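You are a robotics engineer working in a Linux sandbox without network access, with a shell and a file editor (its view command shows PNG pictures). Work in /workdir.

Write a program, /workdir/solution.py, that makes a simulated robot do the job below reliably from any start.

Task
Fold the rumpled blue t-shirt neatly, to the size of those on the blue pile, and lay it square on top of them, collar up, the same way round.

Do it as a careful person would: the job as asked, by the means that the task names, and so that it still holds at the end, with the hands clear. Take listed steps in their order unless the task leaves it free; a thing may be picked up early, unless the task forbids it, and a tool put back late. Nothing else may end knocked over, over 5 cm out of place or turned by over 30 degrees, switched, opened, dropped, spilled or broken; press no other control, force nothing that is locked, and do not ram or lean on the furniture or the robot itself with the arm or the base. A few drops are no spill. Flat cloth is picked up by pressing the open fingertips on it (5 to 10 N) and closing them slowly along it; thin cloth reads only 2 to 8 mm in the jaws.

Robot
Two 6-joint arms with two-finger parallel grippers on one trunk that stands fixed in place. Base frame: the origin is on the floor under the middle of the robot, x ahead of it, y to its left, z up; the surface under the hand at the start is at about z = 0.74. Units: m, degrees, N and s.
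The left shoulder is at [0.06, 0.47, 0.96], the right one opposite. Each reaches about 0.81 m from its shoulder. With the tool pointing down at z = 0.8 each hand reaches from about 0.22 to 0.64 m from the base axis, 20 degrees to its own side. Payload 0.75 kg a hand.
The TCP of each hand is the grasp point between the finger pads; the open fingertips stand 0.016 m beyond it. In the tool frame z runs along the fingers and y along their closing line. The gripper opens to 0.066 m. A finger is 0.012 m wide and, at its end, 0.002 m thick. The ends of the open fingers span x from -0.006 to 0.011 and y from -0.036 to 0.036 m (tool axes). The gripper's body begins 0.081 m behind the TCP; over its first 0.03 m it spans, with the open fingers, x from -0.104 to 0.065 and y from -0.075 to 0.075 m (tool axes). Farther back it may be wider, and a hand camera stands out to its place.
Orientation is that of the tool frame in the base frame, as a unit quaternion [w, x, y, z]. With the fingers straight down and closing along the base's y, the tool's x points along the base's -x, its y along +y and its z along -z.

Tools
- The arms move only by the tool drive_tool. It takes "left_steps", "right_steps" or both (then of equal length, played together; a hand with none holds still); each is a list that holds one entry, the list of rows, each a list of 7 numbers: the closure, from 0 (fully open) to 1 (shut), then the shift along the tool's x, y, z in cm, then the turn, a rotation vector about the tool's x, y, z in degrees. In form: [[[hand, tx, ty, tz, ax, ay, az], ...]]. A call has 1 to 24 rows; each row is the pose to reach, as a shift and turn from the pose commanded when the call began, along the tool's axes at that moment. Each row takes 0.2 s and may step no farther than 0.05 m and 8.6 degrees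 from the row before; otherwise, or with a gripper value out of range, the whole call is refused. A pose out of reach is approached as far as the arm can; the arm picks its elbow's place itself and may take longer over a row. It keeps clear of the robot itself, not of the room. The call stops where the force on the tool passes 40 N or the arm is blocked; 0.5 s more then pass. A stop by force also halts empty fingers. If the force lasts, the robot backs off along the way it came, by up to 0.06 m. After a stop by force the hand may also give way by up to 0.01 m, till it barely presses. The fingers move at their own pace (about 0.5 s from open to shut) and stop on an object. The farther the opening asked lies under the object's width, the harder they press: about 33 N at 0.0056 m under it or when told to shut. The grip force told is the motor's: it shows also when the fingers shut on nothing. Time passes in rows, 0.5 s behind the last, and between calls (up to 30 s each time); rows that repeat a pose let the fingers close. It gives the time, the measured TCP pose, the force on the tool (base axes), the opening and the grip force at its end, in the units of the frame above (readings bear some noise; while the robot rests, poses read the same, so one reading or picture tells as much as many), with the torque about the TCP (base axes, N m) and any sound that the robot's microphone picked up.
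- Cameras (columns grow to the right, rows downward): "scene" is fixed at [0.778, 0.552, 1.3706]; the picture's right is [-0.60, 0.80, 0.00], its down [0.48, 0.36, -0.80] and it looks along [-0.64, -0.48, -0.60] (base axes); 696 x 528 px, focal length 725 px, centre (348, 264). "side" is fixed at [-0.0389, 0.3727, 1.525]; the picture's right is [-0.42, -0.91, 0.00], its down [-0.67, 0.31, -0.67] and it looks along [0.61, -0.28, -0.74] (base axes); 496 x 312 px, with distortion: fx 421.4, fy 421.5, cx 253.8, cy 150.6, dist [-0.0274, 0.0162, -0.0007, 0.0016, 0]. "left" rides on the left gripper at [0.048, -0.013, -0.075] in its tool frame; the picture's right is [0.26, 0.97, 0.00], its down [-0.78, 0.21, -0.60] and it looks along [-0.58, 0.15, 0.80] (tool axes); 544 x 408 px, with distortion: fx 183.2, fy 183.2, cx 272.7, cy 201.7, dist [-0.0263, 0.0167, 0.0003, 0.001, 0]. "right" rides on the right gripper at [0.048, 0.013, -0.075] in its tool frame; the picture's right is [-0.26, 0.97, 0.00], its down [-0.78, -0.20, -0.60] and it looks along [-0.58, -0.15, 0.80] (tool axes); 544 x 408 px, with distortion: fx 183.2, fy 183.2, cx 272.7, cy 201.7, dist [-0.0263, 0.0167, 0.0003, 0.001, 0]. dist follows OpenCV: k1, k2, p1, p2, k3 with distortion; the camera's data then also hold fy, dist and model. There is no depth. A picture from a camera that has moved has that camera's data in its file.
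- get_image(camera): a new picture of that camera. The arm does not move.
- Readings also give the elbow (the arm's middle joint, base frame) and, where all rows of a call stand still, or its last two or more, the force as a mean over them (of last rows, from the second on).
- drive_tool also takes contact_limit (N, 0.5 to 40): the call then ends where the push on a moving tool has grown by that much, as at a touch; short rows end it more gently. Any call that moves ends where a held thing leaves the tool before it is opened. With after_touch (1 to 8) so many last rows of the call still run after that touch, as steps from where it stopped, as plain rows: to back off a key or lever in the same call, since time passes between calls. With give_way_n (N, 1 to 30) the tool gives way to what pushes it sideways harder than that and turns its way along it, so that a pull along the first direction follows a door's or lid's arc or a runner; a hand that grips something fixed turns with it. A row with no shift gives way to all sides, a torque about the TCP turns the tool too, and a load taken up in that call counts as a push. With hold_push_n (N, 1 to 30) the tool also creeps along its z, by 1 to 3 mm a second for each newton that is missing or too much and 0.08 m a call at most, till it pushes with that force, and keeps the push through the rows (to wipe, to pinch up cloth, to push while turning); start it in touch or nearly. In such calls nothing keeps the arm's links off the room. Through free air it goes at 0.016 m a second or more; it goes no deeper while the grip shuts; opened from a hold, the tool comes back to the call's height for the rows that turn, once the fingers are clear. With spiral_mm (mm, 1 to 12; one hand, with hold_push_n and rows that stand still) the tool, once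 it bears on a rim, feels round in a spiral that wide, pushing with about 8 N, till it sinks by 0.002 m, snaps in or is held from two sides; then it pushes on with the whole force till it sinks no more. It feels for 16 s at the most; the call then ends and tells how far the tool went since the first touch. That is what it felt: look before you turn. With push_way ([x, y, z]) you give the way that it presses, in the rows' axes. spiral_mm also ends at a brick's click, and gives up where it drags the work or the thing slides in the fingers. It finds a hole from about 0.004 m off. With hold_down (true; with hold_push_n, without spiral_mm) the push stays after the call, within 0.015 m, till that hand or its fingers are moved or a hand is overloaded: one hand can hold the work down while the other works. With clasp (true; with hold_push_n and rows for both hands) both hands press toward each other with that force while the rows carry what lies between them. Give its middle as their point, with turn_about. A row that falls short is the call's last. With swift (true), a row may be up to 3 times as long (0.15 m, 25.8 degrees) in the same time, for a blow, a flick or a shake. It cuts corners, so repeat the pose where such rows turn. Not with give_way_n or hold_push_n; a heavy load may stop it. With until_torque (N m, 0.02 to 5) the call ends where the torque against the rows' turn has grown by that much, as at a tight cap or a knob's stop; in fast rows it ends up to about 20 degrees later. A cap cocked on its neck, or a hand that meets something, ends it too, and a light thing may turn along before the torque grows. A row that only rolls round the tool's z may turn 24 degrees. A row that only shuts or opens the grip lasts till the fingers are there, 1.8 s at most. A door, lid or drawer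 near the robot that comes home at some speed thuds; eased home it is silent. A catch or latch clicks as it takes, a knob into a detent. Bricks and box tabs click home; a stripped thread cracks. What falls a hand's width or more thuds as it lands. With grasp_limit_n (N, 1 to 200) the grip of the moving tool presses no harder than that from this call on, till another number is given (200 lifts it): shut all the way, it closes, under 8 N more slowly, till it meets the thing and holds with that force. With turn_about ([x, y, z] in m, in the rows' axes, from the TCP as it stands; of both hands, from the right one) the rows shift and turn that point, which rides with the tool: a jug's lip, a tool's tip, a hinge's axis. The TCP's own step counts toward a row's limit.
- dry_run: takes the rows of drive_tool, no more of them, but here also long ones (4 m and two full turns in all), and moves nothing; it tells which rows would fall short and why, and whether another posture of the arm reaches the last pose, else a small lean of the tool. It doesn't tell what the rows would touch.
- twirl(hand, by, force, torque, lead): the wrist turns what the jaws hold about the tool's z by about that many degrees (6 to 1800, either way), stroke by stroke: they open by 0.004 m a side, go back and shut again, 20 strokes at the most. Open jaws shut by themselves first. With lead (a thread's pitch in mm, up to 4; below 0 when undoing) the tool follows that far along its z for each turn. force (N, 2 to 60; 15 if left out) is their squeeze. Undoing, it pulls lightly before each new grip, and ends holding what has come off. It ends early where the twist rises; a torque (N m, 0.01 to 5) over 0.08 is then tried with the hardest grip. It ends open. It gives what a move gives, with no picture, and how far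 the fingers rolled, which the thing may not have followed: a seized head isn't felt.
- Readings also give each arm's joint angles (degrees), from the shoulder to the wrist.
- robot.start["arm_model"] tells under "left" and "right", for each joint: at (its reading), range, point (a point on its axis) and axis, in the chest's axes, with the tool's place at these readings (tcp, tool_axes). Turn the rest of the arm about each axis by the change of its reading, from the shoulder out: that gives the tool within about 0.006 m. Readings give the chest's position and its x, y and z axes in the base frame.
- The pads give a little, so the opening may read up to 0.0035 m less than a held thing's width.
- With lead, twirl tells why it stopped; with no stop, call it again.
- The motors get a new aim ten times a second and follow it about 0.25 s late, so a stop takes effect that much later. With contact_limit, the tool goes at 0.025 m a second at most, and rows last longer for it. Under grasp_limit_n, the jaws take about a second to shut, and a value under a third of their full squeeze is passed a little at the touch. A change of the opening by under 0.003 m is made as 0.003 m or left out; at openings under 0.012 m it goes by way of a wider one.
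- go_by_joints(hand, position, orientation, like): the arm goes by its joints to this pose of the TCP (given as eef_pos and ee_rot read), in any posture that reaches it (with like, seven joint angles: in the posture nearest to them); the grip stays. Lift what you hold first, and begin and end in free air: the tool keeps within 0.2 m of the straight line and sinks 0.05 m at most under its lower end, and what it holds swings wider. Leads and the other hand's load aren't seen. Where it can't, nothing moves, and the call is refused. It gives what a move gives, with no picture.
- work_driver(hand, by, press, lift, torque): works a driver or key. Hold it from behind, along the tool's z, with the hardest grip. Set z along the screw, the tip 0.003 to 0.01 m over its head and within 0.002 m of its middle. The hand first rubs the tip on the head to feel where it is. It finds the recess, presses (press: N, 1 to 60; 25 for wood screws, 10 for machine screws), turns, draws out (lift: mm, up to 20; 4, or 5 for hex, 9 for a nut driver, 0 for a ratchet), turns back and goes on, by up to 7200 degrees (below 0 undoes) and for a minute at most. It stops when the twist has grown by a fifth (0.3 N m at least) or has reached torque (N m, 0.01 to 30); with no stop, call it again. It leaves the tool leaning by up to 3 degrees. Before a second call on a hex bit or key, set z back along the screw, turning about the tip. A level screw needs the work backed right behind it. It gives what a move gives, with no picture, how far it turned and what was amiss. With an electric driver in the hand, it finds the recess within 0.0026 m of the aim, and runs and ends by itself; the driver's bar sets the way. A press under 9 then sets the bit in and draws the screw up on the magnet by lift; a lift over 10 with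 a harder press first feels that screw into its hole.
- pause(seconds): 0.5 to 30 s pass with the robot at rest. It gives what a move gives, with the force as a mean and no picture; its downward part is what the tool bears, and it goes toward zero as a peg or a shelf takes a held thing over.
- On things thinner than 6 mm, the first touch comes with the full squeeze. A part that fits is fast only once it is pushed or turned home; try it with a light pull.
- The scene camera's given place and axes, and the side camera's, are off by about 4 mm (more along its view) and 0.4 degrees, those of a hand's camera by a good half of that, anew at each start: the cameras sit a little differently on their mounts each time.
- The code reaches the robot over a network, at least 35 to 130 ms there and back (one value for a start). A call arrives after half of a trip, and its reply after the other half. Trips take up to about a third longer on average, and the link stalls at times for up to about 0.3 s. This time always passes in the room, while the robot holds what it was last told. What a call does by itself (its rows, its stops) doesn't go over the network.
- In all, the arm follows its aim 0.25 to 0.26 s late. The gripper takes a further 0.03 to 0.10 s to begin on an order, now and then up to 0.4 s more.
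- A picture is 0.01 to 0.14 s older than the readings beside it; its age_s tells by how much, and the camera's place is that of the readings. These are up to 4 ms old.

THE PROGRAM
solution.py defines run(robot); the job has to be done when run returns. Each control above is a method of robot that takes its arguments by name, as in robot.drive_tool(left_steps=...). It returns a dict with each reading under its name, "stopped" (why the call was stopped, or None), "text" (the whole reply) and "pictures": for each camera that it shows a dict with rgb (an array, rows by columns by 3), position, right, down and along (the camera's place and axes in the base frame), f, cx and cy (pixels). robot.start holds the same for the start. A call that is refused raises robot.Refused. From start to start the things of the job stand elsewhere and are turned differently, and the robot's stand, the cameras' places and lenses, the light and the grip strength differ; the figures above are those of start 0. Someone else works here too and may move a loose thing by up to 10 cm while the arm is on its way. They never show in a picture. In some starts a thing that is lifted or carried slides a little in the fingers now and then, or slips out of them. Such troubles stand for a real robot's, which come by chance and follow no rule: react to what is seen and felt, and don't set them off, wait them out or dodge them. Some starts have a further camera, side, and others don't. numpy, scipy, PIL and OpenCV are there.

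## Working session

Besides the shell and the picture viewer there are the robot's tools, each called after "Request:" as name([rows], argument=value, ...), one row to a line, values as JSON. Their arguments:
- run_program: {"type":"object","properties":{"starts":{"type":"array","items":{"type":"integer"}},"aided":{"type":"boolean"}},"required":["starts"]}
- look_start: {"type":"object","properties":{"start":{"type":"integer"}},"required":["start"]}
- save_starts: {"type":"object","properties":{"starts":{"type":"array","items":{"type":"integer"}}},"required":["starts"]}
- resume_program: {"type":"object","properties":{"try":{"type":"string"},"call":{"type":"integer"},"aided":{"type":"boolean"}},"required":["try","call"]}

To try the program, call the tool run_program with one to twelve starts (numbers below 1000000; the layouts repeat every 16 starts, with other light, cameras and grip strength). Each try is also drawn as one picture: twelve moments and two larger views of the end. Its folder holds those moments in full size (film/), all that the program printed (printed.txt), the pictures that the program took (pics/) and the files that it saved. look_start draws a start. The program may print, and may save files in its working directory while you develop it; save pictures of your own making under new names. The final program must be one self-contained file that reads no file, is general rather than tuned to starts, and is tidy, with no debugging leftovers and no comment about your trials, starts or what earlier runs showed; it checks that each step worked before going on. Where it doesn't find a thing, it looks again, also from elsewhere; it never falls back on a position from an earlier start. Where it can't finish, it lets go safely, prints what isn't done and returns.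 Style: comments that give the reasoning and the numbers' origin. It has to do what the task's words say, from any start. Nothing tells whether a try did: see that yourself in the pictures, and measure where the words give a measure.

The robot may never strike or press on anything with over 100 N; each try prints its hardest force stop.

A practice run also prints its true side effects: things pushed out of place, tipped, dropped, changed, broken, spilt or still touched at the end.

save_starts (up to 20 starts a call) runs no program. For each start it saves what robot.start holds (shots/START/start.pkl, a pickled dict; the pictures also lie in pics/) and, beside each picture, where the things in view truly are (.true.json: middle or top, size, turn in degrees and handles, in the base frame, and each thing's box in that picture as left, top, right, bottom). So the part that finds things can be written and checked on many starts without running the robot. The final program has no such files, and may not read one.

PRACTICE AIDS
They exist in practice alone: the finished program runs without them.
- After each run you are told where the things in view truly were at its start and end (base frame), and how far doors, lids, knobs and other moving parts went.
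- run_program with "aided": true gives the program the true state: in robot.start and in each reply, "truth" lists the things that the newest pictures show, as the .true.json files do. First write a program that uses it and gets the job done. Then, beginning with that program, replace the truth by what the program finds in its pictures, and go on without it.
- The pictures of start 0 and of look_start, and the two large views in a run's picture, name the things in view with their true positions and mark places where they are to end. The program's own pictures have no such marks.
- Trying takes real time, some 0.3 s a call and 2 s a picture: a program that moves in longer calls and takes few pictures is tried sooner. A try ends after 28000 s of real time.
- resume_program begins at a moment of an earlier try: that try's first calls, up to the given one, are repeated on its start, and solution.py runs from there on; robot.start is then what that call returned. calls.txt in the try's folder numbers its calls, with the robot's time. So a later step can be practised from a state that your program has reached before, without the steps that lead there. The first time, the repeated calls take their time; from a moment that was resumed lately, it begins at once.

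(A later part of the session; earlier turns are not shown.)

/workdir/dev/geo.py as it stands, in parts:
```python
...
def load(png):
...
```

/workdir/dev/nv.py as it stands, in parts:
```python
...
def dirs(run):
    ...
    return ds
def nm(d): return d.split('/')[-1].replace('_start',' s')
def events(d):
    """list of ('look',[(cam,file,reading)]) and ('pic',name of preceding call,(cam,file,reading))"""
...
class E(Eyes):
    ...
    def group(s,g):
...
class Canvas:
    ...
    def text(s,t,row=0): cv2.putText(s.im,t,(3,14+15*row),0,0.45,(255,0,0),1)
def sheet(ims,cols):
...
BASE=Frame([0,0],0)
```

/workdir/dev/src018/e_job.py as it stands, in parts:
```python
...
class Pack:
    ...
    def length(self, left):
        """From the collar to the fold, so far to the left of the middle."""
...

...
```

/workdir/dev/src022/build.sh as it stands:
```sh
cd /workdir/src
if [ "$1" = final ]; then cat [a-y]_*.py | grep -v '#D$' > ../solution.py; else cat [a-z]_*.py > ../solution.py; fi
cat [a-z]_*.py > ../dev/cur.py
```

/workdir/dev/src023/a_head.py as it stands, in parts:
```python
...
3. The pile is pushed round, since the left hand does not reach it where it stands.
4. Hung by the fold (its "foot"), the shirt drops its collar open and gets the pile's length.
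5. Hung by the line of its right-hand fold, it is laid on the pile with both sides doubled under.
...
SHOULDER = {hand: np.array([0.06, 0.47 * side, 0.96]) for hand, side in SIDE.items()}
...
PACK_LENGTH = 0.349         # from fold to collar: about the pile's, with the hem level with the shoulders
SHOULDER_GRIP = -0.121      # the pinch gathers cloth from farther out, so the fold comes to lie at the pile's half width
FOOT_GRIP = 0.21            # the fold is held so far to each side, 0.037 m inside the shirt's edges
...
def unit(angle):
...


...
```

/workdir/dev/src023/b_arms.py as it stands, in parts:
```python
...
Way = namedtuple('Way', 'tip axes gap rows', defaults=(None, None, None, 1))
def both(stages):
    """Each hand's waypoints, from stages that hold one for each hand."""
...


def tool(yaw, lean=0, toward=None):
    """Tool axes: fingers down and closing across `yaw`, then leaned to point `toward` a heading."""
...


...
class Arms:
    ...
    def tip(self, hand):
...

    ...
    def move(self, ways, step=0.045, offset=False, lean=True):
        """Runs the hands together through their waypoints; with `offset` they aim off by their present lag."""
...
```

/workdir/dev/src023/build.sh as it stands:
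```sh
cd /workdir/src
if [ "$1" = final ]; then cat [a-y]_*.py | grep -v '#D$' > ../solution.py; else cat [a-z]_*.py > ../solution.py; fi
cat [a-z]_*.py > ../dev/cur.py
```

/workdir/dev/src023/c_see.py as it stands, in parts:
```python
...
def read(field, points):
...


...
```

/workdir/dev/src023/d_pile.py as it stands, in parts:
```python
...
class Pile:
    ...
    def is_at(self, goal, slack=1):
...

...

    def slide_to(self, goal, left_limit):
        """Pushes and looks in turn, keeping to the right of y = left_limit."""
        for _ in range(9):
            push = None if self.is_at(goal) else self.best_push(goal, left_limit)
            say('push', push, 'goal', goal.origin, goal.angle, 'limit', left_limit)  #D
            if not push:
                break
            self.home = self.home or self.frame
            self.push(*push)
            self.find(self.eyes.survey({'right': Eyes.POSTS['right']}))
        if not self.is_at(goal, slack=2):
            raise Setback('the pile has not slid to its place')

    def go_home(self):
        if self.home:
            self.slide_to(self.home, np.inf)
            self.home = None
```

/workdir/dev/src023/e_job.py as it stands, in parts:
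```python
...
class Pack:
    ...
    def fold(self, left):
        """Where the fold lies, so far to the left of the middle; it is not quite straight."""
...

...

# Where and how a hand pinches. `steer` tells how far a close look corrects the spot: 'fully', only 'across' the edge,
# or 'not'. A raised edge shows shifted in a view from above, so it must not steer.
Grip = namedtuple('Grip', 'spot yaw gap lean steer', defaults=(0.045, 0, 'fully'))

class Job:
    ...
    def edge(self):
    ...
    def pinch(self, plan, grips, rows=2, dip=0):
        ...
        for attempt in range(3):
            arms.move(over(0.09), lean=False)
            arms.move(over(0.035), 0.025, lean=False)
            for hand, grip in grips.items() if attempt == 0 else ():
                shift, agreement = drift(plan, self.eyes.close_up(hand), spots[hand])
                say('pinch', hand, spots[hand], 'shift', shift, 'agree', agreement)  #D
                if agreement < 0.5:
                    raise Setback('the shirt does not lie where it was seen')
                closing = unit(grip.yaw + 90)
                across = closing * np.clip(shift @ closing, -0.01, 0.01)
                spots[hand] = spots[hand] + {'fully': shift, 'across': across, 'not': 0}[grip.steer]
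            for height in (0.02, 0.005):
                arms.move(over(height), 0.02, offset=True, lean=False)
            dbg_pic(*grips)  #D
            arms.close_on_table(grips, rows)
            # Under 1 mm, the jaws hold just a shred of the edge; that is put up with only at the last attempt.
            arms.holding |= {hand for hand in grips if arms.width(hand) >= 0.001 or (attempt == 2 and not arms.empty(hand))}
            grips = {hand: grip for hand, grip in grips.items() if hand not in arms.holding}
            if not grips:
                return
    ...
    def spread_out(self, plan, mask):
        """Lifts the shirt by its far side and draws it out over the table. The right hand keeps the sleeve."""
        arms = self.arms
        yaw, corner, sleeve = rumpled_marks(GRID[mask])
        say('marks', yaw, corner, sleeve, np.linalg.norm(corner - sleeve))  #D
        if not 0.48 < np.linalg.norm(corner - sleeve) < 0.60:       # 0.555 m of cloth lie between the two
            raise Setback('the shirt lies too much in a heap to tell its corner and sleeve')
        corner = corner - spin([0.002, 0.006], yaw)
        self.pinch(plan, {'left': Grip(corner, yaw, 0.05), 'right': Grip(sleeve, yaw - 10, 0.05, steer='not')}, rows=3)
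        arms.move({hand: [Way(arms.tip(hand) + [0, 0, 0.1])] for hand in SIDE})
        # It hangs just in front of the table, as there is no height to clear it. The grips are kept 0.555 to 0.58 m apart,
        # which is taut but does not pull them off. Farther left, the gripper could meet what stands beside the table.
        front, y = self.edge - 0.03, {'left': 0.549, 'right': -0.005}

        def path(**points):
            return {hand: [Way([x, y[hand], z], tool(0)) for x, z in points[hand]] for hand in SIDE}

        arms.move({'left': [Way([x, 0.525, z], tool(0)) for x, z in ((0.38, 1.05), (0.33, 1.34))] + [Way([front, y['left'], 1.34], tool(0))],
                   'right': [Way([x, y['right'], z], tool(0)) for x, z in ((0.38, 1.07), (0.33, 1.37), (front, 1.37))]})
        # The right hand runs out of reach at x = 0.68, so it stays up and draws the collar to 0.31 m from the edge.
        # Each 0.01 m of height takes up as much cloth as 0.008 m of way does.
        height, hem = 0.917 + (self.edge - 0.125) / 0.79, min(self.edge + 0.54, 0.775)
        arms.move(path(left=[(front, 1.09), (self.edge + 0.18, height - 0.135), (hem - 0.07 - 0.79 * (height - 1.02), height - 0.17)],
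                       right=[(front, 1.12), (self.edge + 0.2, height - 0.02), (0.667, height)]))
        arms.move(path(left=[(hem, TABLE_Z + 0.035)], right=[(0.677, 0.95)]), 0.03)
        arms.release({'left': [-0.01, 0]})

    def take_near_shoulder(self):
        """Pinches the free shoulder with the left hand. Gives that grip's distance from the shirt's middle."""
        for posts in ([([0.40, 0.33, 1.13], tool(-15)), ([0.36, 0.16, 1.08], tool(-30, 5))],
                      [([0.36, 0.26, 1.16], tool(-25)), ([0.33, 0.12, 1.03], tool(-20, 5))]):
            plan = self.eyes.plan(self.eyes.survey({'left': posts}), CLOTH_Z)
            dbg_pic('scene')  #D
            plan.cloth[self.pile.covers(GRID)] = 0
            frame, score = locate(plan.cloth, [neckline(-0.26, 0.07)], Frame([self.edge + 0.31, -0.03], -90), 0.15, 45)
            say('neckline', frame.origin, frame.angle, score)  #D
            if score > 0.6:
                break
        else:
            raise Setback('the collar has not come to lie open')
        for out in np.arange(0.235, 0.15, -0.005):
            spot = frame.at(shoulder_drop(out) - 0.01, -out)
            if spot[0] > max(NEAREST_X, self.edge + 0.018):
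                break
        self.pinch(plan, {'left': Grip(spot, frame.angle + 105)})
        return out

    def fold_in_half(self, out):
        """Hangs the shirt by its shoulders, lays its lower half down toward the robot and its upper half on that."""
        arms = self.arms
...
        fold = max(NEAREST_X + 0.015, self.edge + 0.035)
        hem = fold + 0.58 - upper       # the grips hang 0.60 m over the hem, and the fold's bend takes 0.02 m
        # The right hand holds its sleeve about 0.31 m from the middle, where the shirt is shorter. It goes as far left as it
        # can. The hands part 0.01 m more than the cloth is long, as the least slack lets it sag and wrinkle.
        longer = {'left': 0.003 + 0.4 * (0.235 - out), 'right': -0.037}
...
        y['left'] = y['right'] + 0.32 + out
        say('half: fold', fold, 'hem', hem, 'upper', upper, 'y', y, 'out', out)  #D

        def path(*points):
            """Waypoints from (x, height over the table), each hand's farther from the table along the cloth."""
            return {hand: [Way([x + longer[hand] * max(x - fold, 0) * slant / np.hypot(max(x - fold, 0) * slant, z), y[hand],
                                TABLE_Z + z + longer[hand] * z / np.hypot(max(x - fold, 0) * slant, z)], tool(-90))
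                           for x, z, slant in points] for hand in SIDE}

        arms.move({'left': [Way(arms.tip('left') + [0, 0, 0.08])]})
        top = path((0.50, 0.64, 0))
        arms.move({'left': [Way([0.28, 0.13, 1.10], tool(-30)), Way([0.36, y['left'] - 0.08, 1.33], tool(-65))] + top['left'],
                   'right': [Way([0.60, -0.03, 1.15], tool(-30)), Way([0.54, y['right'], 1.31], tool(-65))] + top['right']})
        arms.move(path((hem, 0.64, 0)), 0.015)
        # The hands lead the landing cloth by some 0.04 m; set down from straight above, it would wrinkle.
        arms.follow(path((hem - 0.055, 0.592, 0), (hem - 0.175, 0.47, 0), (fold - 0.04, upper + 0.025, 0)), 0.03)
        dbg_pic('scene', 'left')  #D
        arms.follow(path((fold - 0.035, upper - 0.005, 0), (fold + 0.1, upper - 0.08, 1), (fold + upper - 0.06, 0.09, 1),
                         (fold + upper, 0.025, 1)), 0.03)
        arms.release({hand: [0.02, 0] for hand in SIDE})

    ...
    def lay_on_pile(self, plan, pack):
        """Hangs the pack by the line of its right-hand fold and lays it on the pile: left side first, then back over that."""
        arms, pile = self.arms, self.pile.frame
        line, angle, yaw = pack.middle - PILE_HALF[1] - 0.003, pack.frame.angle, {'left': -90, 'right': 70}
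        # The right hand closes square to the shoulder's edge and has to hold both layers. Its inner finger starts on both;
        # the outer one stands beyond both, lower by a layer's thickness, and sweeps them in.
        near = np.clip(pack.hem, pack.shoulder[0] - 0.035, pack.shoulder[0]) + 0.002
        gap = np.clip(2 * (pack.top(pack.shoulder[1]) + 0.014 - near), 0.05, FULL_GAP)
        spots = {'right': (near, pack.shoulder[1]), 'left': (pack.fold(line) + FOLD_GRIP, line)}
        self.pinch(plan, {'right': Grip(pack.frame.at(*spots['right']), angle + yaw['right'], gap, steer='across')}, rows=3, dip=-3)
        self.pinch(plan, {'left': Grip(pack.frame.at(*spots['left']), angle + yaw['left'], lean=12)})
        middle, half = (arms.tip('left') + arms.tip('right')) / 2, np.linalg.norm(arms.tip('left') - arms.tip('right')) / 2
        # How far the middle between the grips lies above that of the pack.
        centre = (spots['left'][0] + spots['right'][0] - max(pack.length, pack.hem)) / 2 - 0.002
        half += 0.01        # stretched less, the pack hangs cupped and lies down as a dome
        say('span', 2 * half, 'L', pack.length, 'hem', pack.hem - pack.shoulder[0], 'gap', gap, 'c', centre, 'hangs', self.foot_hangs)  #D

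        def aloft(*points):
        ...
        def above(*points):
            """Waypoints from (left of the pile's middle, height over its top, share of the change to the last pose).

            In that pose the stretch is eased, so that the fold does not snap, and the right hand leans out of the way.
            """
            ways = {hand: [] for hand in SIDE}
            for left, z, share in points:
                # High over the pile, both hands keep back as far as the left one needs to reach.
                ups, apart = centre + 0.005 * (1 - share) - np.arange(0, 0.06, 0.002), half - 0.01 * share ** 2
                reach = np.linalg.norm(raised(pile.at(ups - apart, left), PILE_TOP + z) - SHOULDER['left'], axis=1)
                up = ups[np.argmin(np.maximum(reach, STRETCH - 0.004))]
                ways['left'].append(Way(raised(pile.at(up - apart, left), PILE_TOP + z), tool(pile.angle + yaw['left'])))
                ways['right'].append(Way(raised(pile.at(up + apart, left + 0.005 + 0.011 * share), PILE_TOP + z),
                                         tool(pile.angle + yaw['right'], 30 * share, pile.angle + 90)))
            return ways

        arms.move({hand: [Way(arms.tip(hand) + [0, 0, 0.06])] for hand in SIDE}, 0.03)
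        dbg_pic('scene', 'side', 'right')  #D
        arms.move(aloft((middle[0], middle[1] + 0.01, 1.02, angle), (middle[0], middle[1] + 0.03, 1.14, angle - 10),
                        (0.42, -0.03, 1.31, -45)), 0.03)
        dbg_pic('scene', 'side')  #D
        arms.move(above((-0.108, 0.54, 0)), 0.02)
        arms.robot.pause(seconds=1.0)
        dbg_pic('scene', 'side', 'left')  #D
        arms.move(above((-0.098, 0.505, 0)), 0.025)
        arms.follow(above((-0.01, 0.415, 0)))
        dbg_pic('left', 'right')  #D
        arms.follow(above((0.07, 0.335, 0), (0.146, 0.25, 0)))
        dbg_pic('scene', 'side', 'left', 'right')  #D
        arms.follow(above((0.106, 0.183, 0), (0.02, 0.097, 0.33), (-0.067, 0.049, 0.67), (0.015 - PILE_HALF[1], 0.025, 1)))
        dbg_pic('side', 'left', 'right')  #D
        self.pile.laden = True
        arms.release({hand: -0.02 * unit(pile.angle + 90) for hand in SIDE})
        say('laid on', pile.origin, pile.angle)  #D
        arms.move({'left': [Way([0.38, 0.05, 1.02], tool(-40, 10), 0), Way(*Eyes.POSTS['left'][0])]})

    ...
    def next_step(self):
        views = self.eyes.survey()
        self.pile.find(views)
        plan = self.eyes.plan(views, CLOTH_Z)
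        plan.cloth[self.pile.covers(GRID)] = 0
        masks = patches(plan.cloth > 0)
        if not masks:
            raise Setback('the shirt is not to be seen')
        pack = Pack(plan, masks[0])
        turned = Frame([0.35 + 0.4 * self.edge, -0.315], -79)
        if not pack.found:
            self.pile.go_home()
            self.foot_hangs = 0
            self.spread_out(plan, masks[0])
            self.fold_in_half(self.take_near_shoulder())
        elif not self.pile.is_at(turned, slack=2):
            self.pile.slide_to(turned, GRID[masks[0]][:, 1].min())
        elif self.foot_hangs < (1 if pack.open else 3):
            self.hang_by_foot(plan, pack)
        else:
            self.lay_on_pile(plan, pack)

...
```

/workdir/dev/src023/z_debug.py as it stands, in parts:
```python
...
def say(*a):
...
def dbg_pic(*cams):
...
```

View /workdir/dev/v.png

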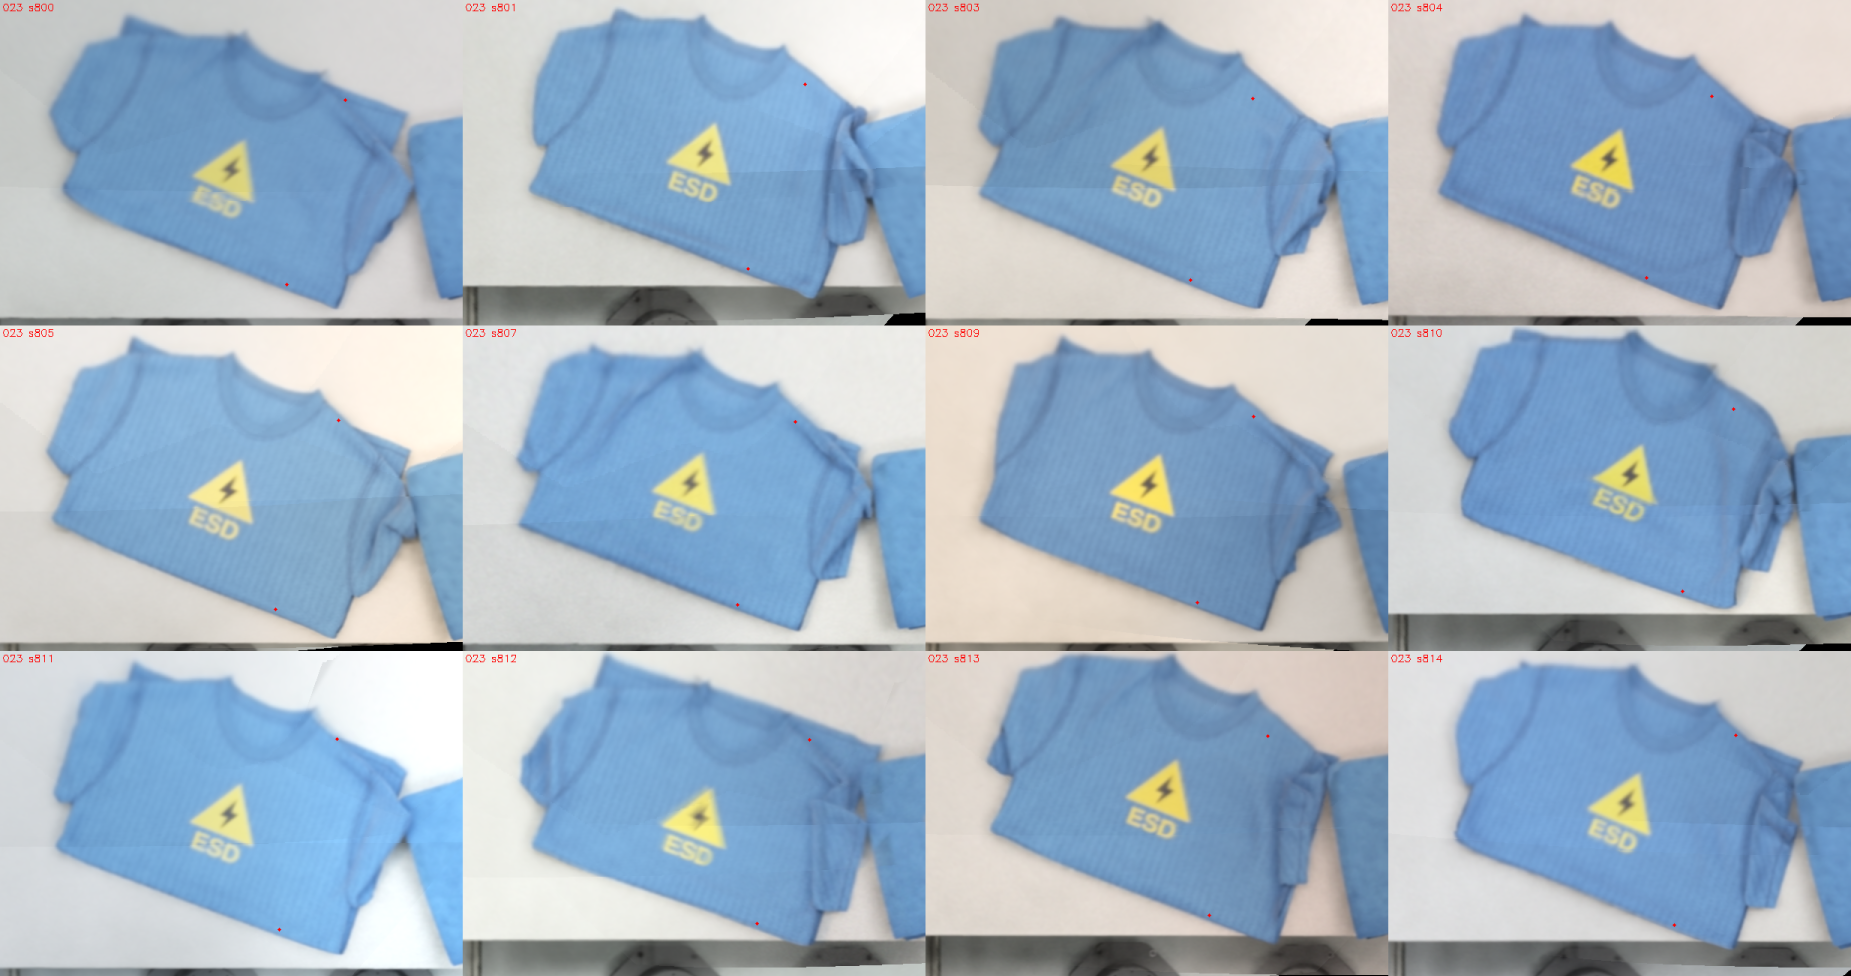

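```bash
cd /workdir; python - <<'E'
def edit(p,pairs):
    s=open(p).read()
    for a,b in pairs:
        assert s.count(a)==1,(s.count(a),a)
        s=s.replace(a,b)
    open(p,'w').write(s)
edit('src/a_head.py',[("SHOULDER_GRIP = -0.121 ","SHOULDER_GRIP = -0.116 "),
("4. Hung by the fold (its \"foot\"), the shirt drops its collar open and gets the pile's length.","4. Hung by the fold (its \"foot\"), the shirt drops its collar open and its wrinkles out.")])
edit('src/d_pile.py',[
('''    def slide_to(self, goal, left_limit):
        """Pushes and looks in turn, keeping to the right of y = left_limit."""''','''    def slide_to(self, goal, left_limit, slack=1):
        """Pushes and looks in turn, keeping to the right of y = left_limit."""'''),
("push = None if self.is_at(goal) else","push = None if self.is_at(goal, slack) else"),
("self.slide_to(self.home, np.inf)","self.slide_to(self.home, np.inf, slack=0.7)")])
edit('src/e_job.py',[
('''# Where and how a hand pinches. `steer` tells how far a close look corrects the spot: 'fully', only 'across' the edge,
# or 'not'. A raised edge shows shifted in a view from above, so it must not steer.
Grip = namedtuple('Grip', 'spot yaw gap lean steer', defaults=(0.045, 0, 'fully'))''',
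'''# Where and how a hand pinches. A close look corrects the spot by `steer` at the most; that is kept small near
# raised edges, which show shifted in a view from above.
Grip = namedtuple('Grip', 'spot yaw gap lean steer', defaults=(0.045, 0, 0.04))'''),
('''                closing = unit(grip.yaw + 90)
                across = closing * np.clip(shift @ closing, -0.01, 0.01)
                spots[hand] = spots[hand] + {'fully': shift, 'across': across, 'not': 0}[grip.steer]
''','''                spots[hand] = spots[hand] + shift * min(1, grip.steer / (np.linalg.norm(shift) + 1e-9))
'''),
("steer='not')","steer=0)"),("steer='across')","steer=0.012)"),
('''        arms.move({'left': [Way([x, 0.525, z], tool(0)) for x, z in ((0.38, 1.05), (0.33, 1.34))] + [Way([front, y['left'], 1.34], tool(0))],
                   'right': [Way([x, y['right'], z], tool(0)) for x, z in ((0.38, 1.07), (0.33, 1.37), (front, 1.37))]})
''','''        lift = path(left=[(0.38, 1.05), (0.33, 1.34), (front, 1.34)], right=[(0.38, 1.07), (0.33, 1.37), (front, 1.37)])
        for way in lift['left'][:2]:        # some slack while the shirt unrumples
            way.tip[1] -= 0.024
        arms.move(lift)
'''),
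("draws the collar to 0.31 m from the edge.","draws the collar to 0.30 m from the edge."),
('''        """Pinches the free shoulder with the left hand. Gives that grip's distance from the shirt's middle."""''',
'''        """Pinches the free shoulder with the left hand.

        Gives that grip's distance from the shirt's middle, and how much farther out on its sleeve than meant the
        right hand holds: by so much it has drawn the collar short of its place.
        """'''),
("        return out\n","        return out, np.clip(self.edge + 0.302 - frame.origin[0], -0.008, 0.04)\n"),
("def fold_in_half(self, out):","def fold_in_half(self, out, farther):"),
("        upper = 0.26                    # from the grips to the fold: the pile's length less the shoulders' slope\n",
 "        # From the grips to the fold. The hem is to show by 0.01 m at the shoulders, so that a pinch there takes both layers.\n        upper = 0.244 + 0.15 * farther\n"),
('''        longer = {'left': 0.003 + 0.4 * (0.235 - out), 'right': -0.037}
        y = {'right': SHOULDER['right'][1] + np.sqrt(0.68 ** 2 - (hem - 0.087) ** 2)}
        y['left'] = y['right'] + 0.32 + out
        say('half: fold', fold, 'hem', hem, 'upper', upper, 'y', y, 'out', out)  #D''',
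'''        # Held farther out, the sleeve gives slack and lets that side hang lower; the hand makes up for both.
        longer = {'left': 0.003 + 0.4 * (0.235 - out), 'right': -0.037 + 0.4 * farther}
        reached = SHOULDER['right'][1] + np.sqrt(0.68 ** 2 - (hem - 0.087) ** 2)
        y = {'left': reached + 0.32 + out, 'right': reached - 0.4 * farther}
        say('half: fold', fold, 'hem', hem, 'upper', upper, 'y', y, 'far', farther, 'out', out)  #D'''),
("self.fold_in_half(self.take_near_shoulder())","self.fold_in_half(*self.take_near_shoulder())"),
("near = np.clip(pack.hem, pack","near = np.clip(pack.hem - 0.005, pack"),
("left + 0.005 + 0.011 * share","left + 0.007 + 0.011 * share"),
("        dbg_pic('scene', 'left')  #D\n","        dbg_pic('scene')  #D\n"),
("        dbg_pic('left', 'right')  #D\n",""),
("        dbg_pic('scene', 'side', 'right')  #D\n",""),
("        dbg_pic('scene', 'side')  #D\n        arms.move(above","        arms.move(above"),
("dbg_pic('scene', 'side', 'left', 'right')","dbg_pic('scene', 'left')"),
("dbg_pic('scene', 'side', 'left')  #D","dbg_pic('scene', 'left')  #D"),
("        dbg_pic('side', 'left', 'right')  #D\n",""),
])
E
bash src/build.sh && V=1 timeout 500 python dev/mock2.py 0 14 109 2>&1 | grep -E "half|!!|SETB|folded|Not|span| t " | cut -c1-200
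```

```text
The shirt lies folded on the pile.
0 t 258.8
half: fold 0.29 hem 0.626 upper 0.244 y {'left': 0.49923478447585573, 'right': -0.055051618193242266} far -0.002 out 0.235
span 0.332 L 0.343 hem 0.014 gap 0.053 c -0.009 hangs 1
The shirt lies folded on the pile.
14 t 260.4
half: fold 0.321 hem 0.651 upper 0.25 y {'left': 0.4647564036488993, 'right': -0.10624359635110069} far 0.04 out 0.235
span 0.333 L 0.343 hem 0.013 gap 0.052 c -0.009 hangs 1
The shirt lies folded on the pile.
109 t 259.8
half: fold 0.328 hem 0.665 upper 0.243 y {'left': 0.44350376760272253, 'right': -0.10829623239727747} far -0.008 out 0.235
span 0.332 L 0.343 hem 0.014 gap 0.052 c -0.009 hangs 1
```

```bash
cd /workdir; cat > dev/t36.py <<'E'
exec(open('/workdir/dev/nv.py').read())
def say(*a): pass
ims=[]
for d in dirs(sys.argv[1]):
    L=[g for k,g in events(d) if k=='look' and g]; e=E(); e.group(L[0])
    lg=pickle.load(open(d+'/log.pkl','rb')); n=next(x[0] for x in lg if x[1]=='hang_by_foot')
    g=[g for g in L if g[0][3]<n][-1][-4:]
    V=e.group(g); cv=Canvas(V,0.75,BASE,(0.25,0.70),(-0.45,0.15),0.0014); cv.text(nm(d)); ims.append(cv.im)
sheet(ims,4)
E
S=800,801,803,807,810,812,813,814 python dev/t36.py 023
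```

```text
(no output)
```

View /workdir/dev/v.png

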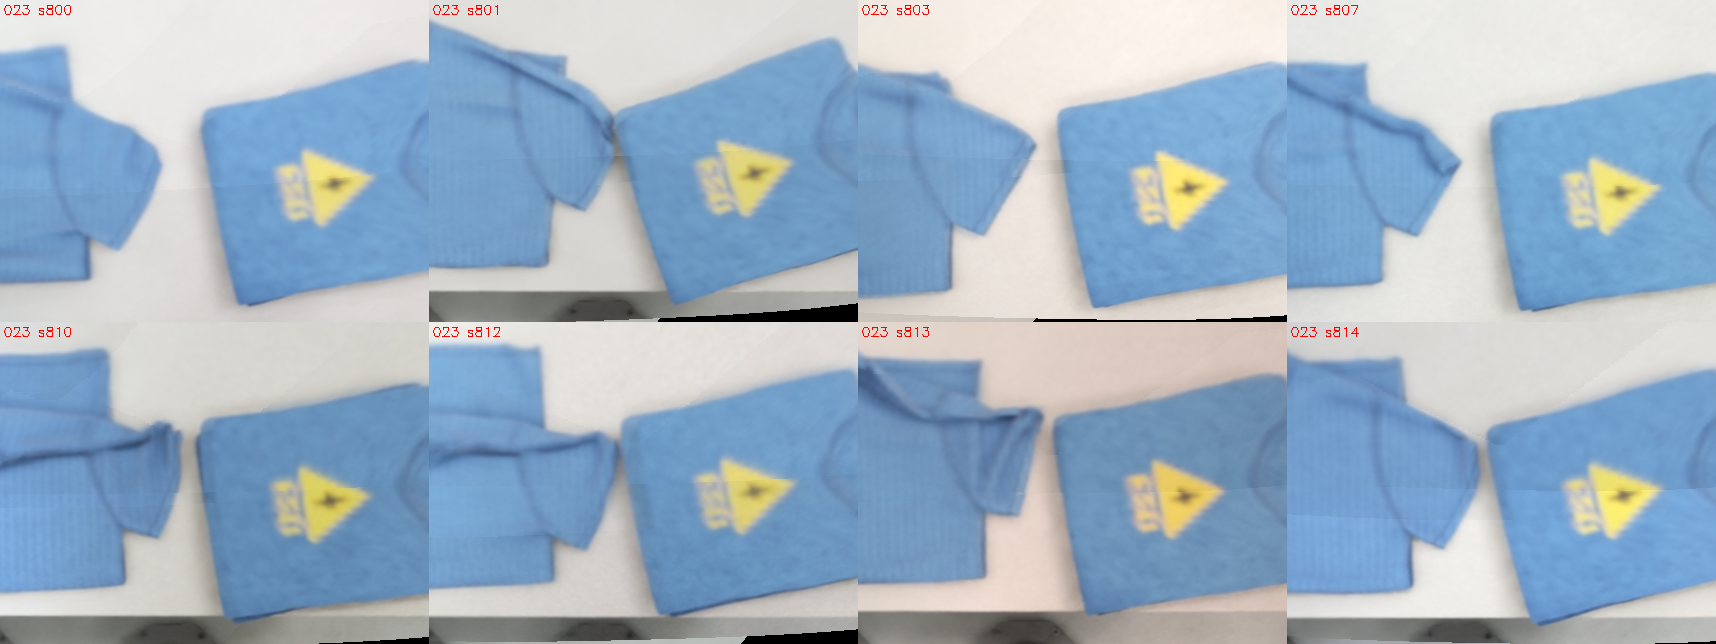

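```bash
cd /workdir; python - <<'E'
def edit(p,pairs):
    s=open(p).read()
    for a,b in pairs:
        assert s.count(a)==1,(s.count(a),a)
        s=s.replace(a,b)
    open(p,'w').write(s)
edit('src/e_job.py',[
("self.edge + 0.035)","self.edge + 0.028)"),
('''        y = {'left': reached + 0.32 + out, 'right': reached - 0.4 * farther}
''','''        y = {'right': max(reached - 0.4 * farther, -0.085)}     # beyond that, the sleeve would lie in the pile's way
        y['left'] = y['right'] + 0.32 + out + 0.4 * farther
''')])
E
bash src/build.sh && V=1 timeout 500 python dev/mock2.py 0 14 109 2>&1 | grep -E "half|!!|SETB|folded|Not|span| t " | cut -c1-200; cp -r src dev/src024
```

```text
The shirt lies folded on the pile.
0 t 258.8
half: fold 0.29 hem 0.626 upper 0.244 y {'right': -0.055051618193242266, 'left': 0.49923478447585573} far -0.002 out 0.235
span 0.332 L 0.343 hem 0.014 gap 0.053 c -0.009 hangs 1
The shirt lies folded on the pile.
14 t 248.0
half: fold 0.314 hem 0.644 upper 0.25 y {'right': -0.085, 'left': 0.486} far 0.04 out 0.235
span 0.333 L 0.343 hem 0.013 gap 0.052 c -0.009 hangs 1
The shirt lies folded on the pile.
109 t 273.2
half: fold 0.321 hem 0.658 upper 0.243 y {'right': -0.085, 'left': 0.4668} far -0.008 out 0.235
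span 0.333 L 0.343 hem 0.013 gap 0.051 c -0.009 hangs 1
```

Request:
run_program(starts=[897,898,899,900,902,903,904,905,906,909,910,911])

```text
start 897: the program ran to its end; ended at 594 s after 324 calls; force stops 0; side effects: ws pile was pushed out of place; picture: runs/024_start897/film.png
truly, at the start (base frame, m): blue t-shirt middle [0.511, 0.127, 0.758], its own corners (two of the hem, then the upper outer ends) [[0.61, 0.444, 0.742], [0.633, 0.422, 0.742], [0.469, -0.108, 0.741], [0.527, -0.109, 0.761]], the middle of its top edge [0.426, 0.099, 0.741], 31% lying open; folded blue t-shirt middle [0.512, -0.341, 0.769], turned -89.0 degrees; folded blue t-shirt middle [0.53, -0.348, 0.749], turned -91.0 degrees
truly, at the end (base frame, m): blue t-shirt middle [0.485, -0.357, 0.796], its own corners (two of the hem, then the upper outer ends) [[0.555, -0.46, 0.781], [0.538, -0.457, 0.792], [0.534, -0.353, 0.803], [0.479, -0.392, 0.78]], the middle of its top edge [0.589, -0.511, 0.785], 30% lying open; folded blue t-shirt middle [0.466, -0.358, 0.769], turned -139.0 degrees; folded blue t-shirt middle [0.469, -0.36, 0.749], turned -140.0 degrees
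Setback: the pile has not slid to its place
Setback: the pile has not slid to its place
Not done with the shirt: it lies off the middle; it sticks out over the pile
Not done: the pile is not back in its place.

start 898: the program ran to its end; ended at 353 s after 217 calls; force stops 0; side effects: none; picture: runs/024_start898/film.png
truly, at the start (base frame, m): blue t-shirt middle [0.435, 0.129, 0.758], its own corners (two of the hem, then the upper outer ends) [[0.487, 0.457, 0.742], [0.513, 0.439, 0.742], [0.427, -0.11, 0.741], [0.485, -0.102, 0.761]], the middle of its top edge [0.354, 0.089, 0.741], 31% lying open; folded blue t-shirt middle [0.462, -0.291, 0.769], turned -89.0 degrees; folded blue t-shirt middle [0.48, -0.298, 0.749], turned -91.0 degrees
truly, at the end (base frame, m): blue t-shirt middle [0.44, -0.296, 0.791], its own corners (two of the hem, then the upper outer ends) [[0.595, -0.271, 0.781], [0.61, -0.35, 0.781], [0.453, -0.267, 0.79], [0.487, -0.326, 0.78]], the middle of its top edge [0.618, -0.297, 0.783], 29% lying open; folded blue t-shirt middle [0.439, -0.292, 0.769], turned -88.0 degrees; folded blue t-shirt middle [0.461, -0.292, 0.749], turned -89.0 degrees
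The shirt lies folded on the pile.

start 899: the program ran to its end; ended at 295 s after 185 calls; force stops 0; side effects: none; picture: runs/024_start899/film.png
truly, at the start (base frame, m): blue t-shirt middle [0.518, 0.148, 0.758], its own corners (two of the hem, then the upper outer ends) [[0.508, 0.48, 0.742], [0.536, 0.467, 0.742], [0.555, -0.088, 0.741], [0.61, -0.07, 0.761]], the middle of its top edge [0.446, 0.094, 0.741], 31% lying open; folded blue t-shirt middle [0.462, -0.291, 0.769], turned -89.0 degrees; folded blue t-shirt middle [0.48, -0.298, 0.749], turned -91.0 degrees
truly, at the end (base frame, m): blue t-shirt middle [0.443, -0.295, 0.79], its own corners (two of the hem, then the upper outer ends) [[0.577, -0.251, 0.781], [0.611, -0.376, 0.788], [0.518, -0.262, 0.783], [0.471, -0.332, 0.78]], the middle of its top edge [0.618, -0.297, 0.784], 29% lying open; folded blue t-shirt middle [0.465, -0.289, 0.769], turned -90.0 degrees; folded blue t-shirt middle [0.485, -0.29, 0.749], turned -91.0 degrees
The shirt lies folded on the pile.

start 900: the program ran to its end; ended at 288 s after 177 calls; force stops 0; side effects: none; picture: runs/024_start900/film.png
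truly, at the start (base frame, m): blue t-shirt middle [0.484, 0.123, 0.758], its own corners (two of the hem, then the upper outer ends) [[0.448, 0.454, 0.742], [0.477, 0.442, 0.742], [0.54, -0.109, 0.741], [0.593, -0.087, 0.761]], the middle of its top edge [0.417, 0.063, 0.741], 31% lying open; folded blue t-shirt middle [0.462, -0.341, 0.769], turned -89.0 degrees; folded blue t-shirt middle [0.48, -0.348, 0.749], turned -91.0 degrees
truly, at the end (base frame, m): blue t-shirt middle [0.469, -0.356, 0.789], its own corners (two of the hem, then the upper outer ends) [[0.638, -0.316, 0.781], [0.636, -0.418, 0.793], [0.517, -0.315, 0.787], [0.483, -0.374, 0.78]], the middle of its top edge [0.637, -0.391, 0.792], 28% lying open; folded blue t-shirt middle [0.472, -0.353, 0.769], turned -97.0 degrees; folded blue t-shirt middle [0.487, -0.358, 0.749], turned -99.0 degrees
The shirt lies folded on the pile.

start 902: the program ran to its end; ended at 300 s after 193 calls; force stops 0; side effects: none; picture: runs/024_start902/film.png
truly, at the start (base frame, m): blue t-shirt middle [0.425, 0.115, 0.758], its own corners (two of the hem, then the upper outer ends) [[0.472, 0.444, 0.742], [0.498, 0.426, 0.742], [0.421, -0.124, 0.741], [0.478, -0.115, 0.761]], the middle of its top edge [0.345, 0.074, 0.741], 31% lying open; folded blue t-shirt middle [0.462, -0.341, 0.769], turned -89.0 degrees; folded blue t-shirt middle [0.48, -0.348, 0.749], turned -91.0 degrees
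truly, at the end (base frame, m): blue t-shirt middle [0.435, -0.333, 0.791], its own corners (two of the hem, then the upper outer ends) [[0.582, -0.302, 0.781], [0.623, -0.388, 0.785], [0.45, -0.321, 0.799], [0.493, -0.358, 0.78]], the middle of its top edge [0.598, -0.31, 0.789], 27% lying open; folded blue t-shirt middle [0.455, -0.333, 0.769], turned -86.0 degrees; folded blue t-shirt middle [0.474, -0.326, 0.749], turned -87.0 degrees
The shirt lies folded on the pile.

start 903: the program ran to its end; ended at 309 s after 185 calls; force stops 0; side effects: none; picture: runs/024_start903/film.png
truly, at the start (base frame, m): blue t-shirt middle [0.508, 0.148, 0.758], its own corners (two of the hem, then the upper outer ends) [[0.533, 0.48, 0.742], [0.559, 0.463, 0.742], [0.52, -0.09, 0.741], [0.577, -0.078, 0.761]], the middle of its top edge [0.431, 0.101, 0.741], 31% lying open; folded blue t-shirt middle [0.462, -0.291, 0.769], turned -89.0 degrees; folded blue t-shirt middle [0.48, -0.298, 0.749], turned -91.0 degrees
truly, at the end (base frame, m): blue t-shirt middle [0.416, -0.274, 0.793], its own corners (two of the hem, then the upper outer ends) [[0.54, -0.28, 0.781], [0.571, -0.3, 0.781], [0.459, -0.219, 0.792], [0.457, -0.339, 0.78]], the middle of its top edge [0.597, -0.265, 0.784], 27% lying open; folded blue t-shirt middle [0.458, -0.286, 0.769], turned -87.0 degrees; folded blue t-shirt middle [0.479, -0.283, 0.749], turned -89.0 degrees
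The shirt lies folded on the pile.

start 904: the program ran to its end; ended at 358 s after 225 calls; force stops 0; side effects: none; picture: runs/024_start904/film.png
truly, at the start (base frame, m): blue t-shirt middle [0.431, 0.142, 0.758], its own corners (two of the hem, then the upper outer ends) [[0.456, 0.474, 0.742], [0.483, 0.457, 0.742], [0.443, -0.096, 0.741], [0.5, -0.084, 0.761]], the middle of its top edge [0.354, 0.096, 0.741], 31% lying open; folded blue t-shirt middle [0.462, -0.341, 0.769], turned -89.0 degrees
truly, at the end (base frame, m): blue t-shirt middle [0.454, -0.354, 0.792], its own corners (two of the hem, then the upper outer ends) [[0.617, -0.331, 0.781], [0.614, -0.389, 0.782], [0.481, -0.298, 0.789], [0.515, -0.396, 0.78]], the middle of its top edge [0.624, -0.35, 0.785], 27% lying open; folded blue t-shirt middle [0.46, -0.357, 0.769], turned -86.0 degrees; folded blue t-shirt middle [0.48, -0.348, 0.749], turned -87.0 degrees
The shirt lies folded on the pile.

start 905: the program ran to its end; ended at 331 s after 204 calls; force stops 0; side effects: none; picture: runs/024_start905/film.png
truly, at the start (base frame, m): blue t-shirt middle [0.49, 0.09, 0.758], its own corners (two of the hem, then the upper outer ends) [[0.564, 0.414, 0.742], [0.588, 0.394, 0.742], [0.467, -0.148, 0.741], [0.524, -0.144, 0.761]], the middle of its top edge [0.407, 0.055, 0.741], 31% lying open; folded blue t-shirt middle [0.462, -0.341, 0.769], turned -89.0 degrees; folded blue t-shirt middle [0.48, -0.348, 0.749], turned -91.0 degrees
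truly, at the end (base frame, m): blue t-shirt middle [0.436, 0.093, 0.776], its own corners (two of the hem, then the upper outer ends) [[0.528, 0.094, 0.748], [0.428, -0.003, 0.776], [0.372, 0.047, 0.755], [0.516, 0.135, 0.741]], the middle of its top edge [0.472, 0.036, 0.812], 12% lying open
Setback: the shirt has left the left hand
Setback: the shirt lies too much in a heap to tell its corner and sleeve
Setback: the shirt lies too much in a heap to tell its corner and sleeve
Setback: the shirt lies too much in a heap to tell its corner and sleeve
Not done with the shirt: it is not on the pile

start 906: the program ran to its end; ended at 14 s after 24 calls; force stops 0; side effects: none; picture: runs/024_start906/film.png
truly, at the start (base frame, m): blue t-shirt middle [0.526, 0.106, 0.758], its own corners (two of the hem, then the upper outer ends) [[0.571, 0.436, 0.742], [0.597, 0.417, 0.742], [0.524, -0.133, 0.741], [0.581, -0.124, 0.761]], the middle of its top edge [0.446, 0.064, 0.741], 31% lying open
truly, at the end (base frame, m): blue t-shirt middle [0.526, 0.106, 0.758], its own corners (two of the hem, then the upper outer ends) [[0.571, 0.436, 0.742], [0.597, 0.417, 0.742], [0.524, -0.133, 0.741], [0.581, -0.124, 0.761]], the middle of its top edge [0.446, 0.064, 0.741], 31% lying open
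Setback: the pile is not to be seen
Setback: the pile is not to be seen
Setback: the pile is not to be seen
Setback: the pile is not to be seen
Not done with the shirt: it is not on the pile

start 909: the program ran to its end; ended at 352 s after 209 calls; force stops 0; side effects: none; picture: runs/024_start909/film.png
truly, at the start (base frame, m): blue t-shirt middle [0.513, 0.12, 0.758], its own corners (two of the hem, then the upper outer ends) [[0.514, 0.453, 0.742], [0.542, 0.438, 0.742], [0.542, -0.117, 0.741], [0.598, -0.101, 0.761]], the middle of its top edge [0.44, 0.068, 0.741], 31% lying open; folded blue t-shirt middle [0.512, -0.341, 0.769], turned -89.0 degrees; folded blue t-shirt middle [0.53, -0.348, 0.749], turned -91.0 degrees
truly, at the end (base frame, m): blue t-shirt middle [0.522, -0.353, 0.79], its own corners (two of the hem, then the upper outer ends) [[0.697, -0.297, 0.781], [0.686, -0.383, 0.781], [0.53, -0.354, 0.789], [0.564, -0.404, 0.78]], the middle of its top edge [0.696, -0.347, 0.788], 28% lying open; folded blue t-shirt middle [0.525, -0.349, 0.769], turned -88.0 degrees; folded blue t-shirt middle [0.532, -0.34, 0.749], turned -88.0 degrees
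The shirt lies folded on the pile.

start 910: the program ran to its end; ended at 341 s after 201 calls; force stops 0; side effects: none; picture: runs/024_start910/film.png
truly, at the start (base frame, m): blue t-shirt middle [0.515, 0.119, 0.758], its own corners (two of the hem, then the upper outer ends) [[0.574, 0.446, 0.742], [0.599, 0.427, 0.742], [0.502, -0.119, 0.741], [0.56, -0.113, 0.761]], the middle of its top edge [0.434, 0.081, 0.741], 31% lying open
truly, at the end (base frame, m): blue t-shirt middle [0.511, -0.338, 0.798], its own corners (two of the hem, then the upper outer ends) [[0.625, -0.329, 0.781], [0.605, -0.359, 0.795], [0.579, -0.32, 0.798], [0.514, -0.354, 0.78]], the middle of its top edge [0.699, -0.359, 0.794], 28% lying open; folded blue t-shirt middle [0.52, -0.353, 0.769], turned -89.0 degrees; folded blue t-shirt middle [0.539, -0.351, 0.749], turned -93.0 degrees
The shirt lies folded on the pile.

start 911: the program ran to its end; ended at 298 s after 185 calls; force stops 0; side effects: none; picture: runs/024_start911/film.png
truly, at the start (base frame, m): blue t-shirt middle [0.491, 0.186, 0.758], its own corners (two of the hem, then the upper outer ends) [[0.477, 0.518, 0.742], [0.505, 0.505, 0.742], [0.531, -0.049, 0.741], [0.586, -0.031, 0.761]], the middle of its top edge [0.42, 0.131, 0.741], 31% lying open; folded blue t-shirt middle [0.462, -0.291, 0.769], turned -89.0 degrees; folded blue t-shirt middle [0.48, -0.298, 0.749], turned -91.0 degrees
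truly, at the end (base frame, m): blue t-shirt middle [0.468, -0.297, 0.792], its own corners (two of the hem, then the upper outer ends) [[0.633, -0.259, 0.781], [0.65, -0.367, 0.784], [0.499, -0.253, 0.792], [0.493, -0.332, 0.78]], the middle of its top edge [0.641, -0.302, 0.79], 28% lying open; folded blue t-shirt middle [0.466, -0.303, 0.769], turned -88.0 degrees; folded blue t-shirt middle [0.485, -0.299, 0.749], turned -90.0 degrees
The shirt lies folded on the pile.
```

```bash
cd /workdir; for d in runs/024_*; do echo == $d; grep -E "^(span|stack|SETB|laid)" $d/dbg.txt | cut -c1-150; grep "^pinch" $d/dbg.txt | tail -2;  done; python dev/t34.py 024; python dev/stk.py 024 4
```

```text
== runs/024_start897
span 0.333 L 0.357 hem -0.005 gap 0.065 c -0.012 hangs 1
laid on [ 0.447 -0.316] -83.007
stack [-0.008  0.006] -4.5 0.55170584 overhang 0.023
SETBACK the pile has not slid to its place
SETBACK the pile has not slid to its place
stack [-0.046  0.007] -1.5 0.6394172 overhang 0.046
pinch right [ 0.62  -0.043] shift [-0.002  0.006] agree 0.94851303
pinch left [0.319 0.06 ] shift [0.002 0.004] agree 0.9944254
== runs/024_start898
span 0.319 L 0.351 hem 0.017 gap 0.066 c -0.012 hangs 1
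laid on [ 0.425 -0.336] -82.094
stack [0.01  0.004] -2.5 0.69220173 overhang 0.019
stack [-0.017  0.015] -3.5 0.64237314 overhang 0.026
pinch right [ 0.603 -0.02 ] shift [-0.     0.004] agree 0.9802577
pinch left [0.3   0.079] shift [ 0.012 -0.004] agree 0.98913443
== runs/024_start899
span 0.31 L 0.357 hem -0.007 gap 0.055 c -0.013 hangs 1
laid on [ 0.425 -0.327] -80.181
stack [-0.004 -0.004] 0.0 0.6439974 overhang 0.013
stack [-0.005 -0.011] -1.5 0.6656766 overhang 0.023
pinch right [ 0.597 -0.011] shift [-0.012 -0.012] agree 0.99620146
pinch left [0.297 0.091] shift [ 0.014 -0.006] agree 0.9931042
== runs/024_start900
span 0.303 L 0.324 hem 0.031 gap 0.066 c -0.012 hangs 1
laid on [ 0.433 -0.324] -76.398
stack [-0.    -0.021] -2.0 0.5869061 overhang 0.013
stack [ 0.004 -0.032] -0.5 0.58718807 overhang 0.012
pinch right [0.591 0.005] shift [-0.008  0.006] agree 0.9549213
pinch left [0.307 0.093] shift [ 0.004 -0.   ] agree 0.99264383
== runs/024_start902
span 0.311 L 0.341 hem 0.022 gap 0.066 c -0.013 hangs 1
laid on [ 0.433 -0.318] -67.158
stack [-0.013  0.019] -2.0 0.7082149 overhang 0.007
stack [-0.012  0.016] -0.5 0.78059494 overhang 0.011
pinch right [ 0.59  -0.025] shift [-0.004  0.002] agree 0.97225124
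pinch left [0.296 0.067] shift [ 0.006 -0.002] agree 0.99893266
== runs/024_start903
span 0.316 L 0.345 hem 0.02 gap 0.066 c -0.01 hangs 1
laid on [ 0.435 -0.324] -78.159
stack [-0.017  0.018] 2.0 0.6790781 overhang 0.019
stack [-0.01   0.006] 0.0 0.69907 overhang 0.008
pinch right [ 0.611 -0.007] shift [-0.004 -0.   ] agree 0.97334385
pinch left [0.309 0.077] shift [ 0.006 -0.002] agree 0.9988598
== runs/024_start904
span 0.331 L 0.353 hem 0.014 gap 0.056 c -0.012 hangs 1
laid on [ 0.427 -0.312] -78.615
stack [-0.011  0.019] -4.5 0.7989252 overhang 0.015
stack [-0.016  0.006] -0.5 0.8448952 overhang 0.012
pinch right [ 0.609 -0.016] shift [ 0.012 -0.008] agree 0.9805601
pinch left [0.302 0.066] shift [ 0.018 -0.   ] agree 0.97060716
== runs/024_start905
span 0.317 L 0.349 hem 0.014 gap 0.055 c -0.009 hangs 1
SETBACK the shirt has left the left hand
SETBACK the shirt lies too much in a heap to tell its corner and sleeve
SETBACK the shirt lies too much in a heap to tell its corner and sleeve
SETBACK the shirt lies too much in a heap to tell its corner and sleeve
pinch right [ 0.606 -0.007] shift [-0.002  0.004] agree 0.98573375
pinch left [0.3   0.088] shift [ 0.012 -0.002] agree 0.99721175
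== runs/024_start906
SETBACK the pile is not to be seen
SETBACK the pile is not to be seen
SETBACK the pile is not to be seen
SETBACK the pile is not to be seen
== runs/024_start909
span 0.319 L 0.357 hem 0.007 gap 0.057 c -0.011 hangs 1
laid on [ 0.463 -0.319] -76.159
stack [-0.014  0.012] -0.5 0.58556336 overhang 0.008
stack [-0.004 -0.001] -1.0 0.6057472 overhang 0.014
pinch right [ 0.622 -0.05 ] shift [-0.004  0.006] agree 0.9484255
pinch left [0.315 0.05 ] shift [ 0.012 -0.004] agree 0.9992678
== runs/024_start910
span 0.324 L 0.36 hem -0.025 gap 0.066 c -0.023 hangs 1
laid on [ 0.451 -0.324] -81.724
stack [0.002 0.005] 1.5 0.65596014 overhang 0.015
stack [ 0.01  -0.011] 1.5 0.74943346 overhang 0.013
pinch right [ 0.617 -0.008] shift [ 0.012 -0.024] agree 0.7892975
pinch left [0.325 0.082] shift [ 0.004 -0.002] agree 0.99712574
== runs/024_start911
span 0.32 L 0.333 hem 0.025 gap 0.066 c -0.009 hangs 1
laid on [ 0.436 -0.327] -79.181
stack [-0.007  0.015] -3.5 0.5810929 overhang 0.017
stack [-0.008  0.001] -3.5 0.62382346 overhang 0.01
pinch right [ 0.595 -0.009] shift [-0.004  0.002] agree 0.9794269
pinch left [0.304 0.075] shift [-0. -0.] agree 0.9946193
024_start898 [  0.242   0.518   0.276  -0.1   -89.5     0.235   0.545  -0.002  -0.      0.003   0.351  -0.002  -2.      0.017]
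024_start899 [  0.242   0.543   0.301  -0.101 -84.5     0.235   0.543  -0.002  -0.004   0.003   0.357   0.01    1.5    -0.007]
024_start900 [  0.249   0.559   0.31   -0.104 -83.5     0.235   0.539  -0.004  -0.006   0.007   0.324   0.023   2.      0.031]
024_start902 [  0.242   0.531   0.289  -0.104 -88.5     0.235   0.536  -0.004   0.006   0.005   0.341  -0.004  -2.5     0.022]
024_start903 [  0.249   0.548   0.299  -0.112 -86.5     0.235   0.537  -0.006  -0.      0.007   0.345   0.004  -1.      0.02 ]
024_start904 [  0.237   0.491   0.254  -0.113 -91.      0.215   0.538  -0.     -0.      0.002   0.353  -0.004  -2.5     0.014]
024_start909 [  0.298   0.594   0.296  -0.096 -81.      0.235   0.543  -0.004  -0.004   0.005   0.357  -0.002  -2.      0.007]
024_start910 [  0.294   0.551   0.257  -0.096 -83.5     0.235   0.539  -0.002  -0.002   0.004   0.36    0.022   2.     -0.025]
024_start911 [  0.248   0.526   0.278  -0.109 -87.5     0.235   0.528  -0.002   0.004   0.005   0.333   0.012   0.      0.025]
edge nx nx-edge ny nang out dist shx shy wR | L mid ang hem
corr with hem [-0.579 -0.195  0.399 -0.581 -0.381 -0.052 -0.365 -0.32   0.303  0.494 -0.808 -0.265 -0.387  1.   ]
corr with L [ 0.431  0.046 -0.442  0.424  0.103 -0.192  0.559  0.327 -0.163 -0.681  1.    -0.319 -0.171 -0.808]
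```

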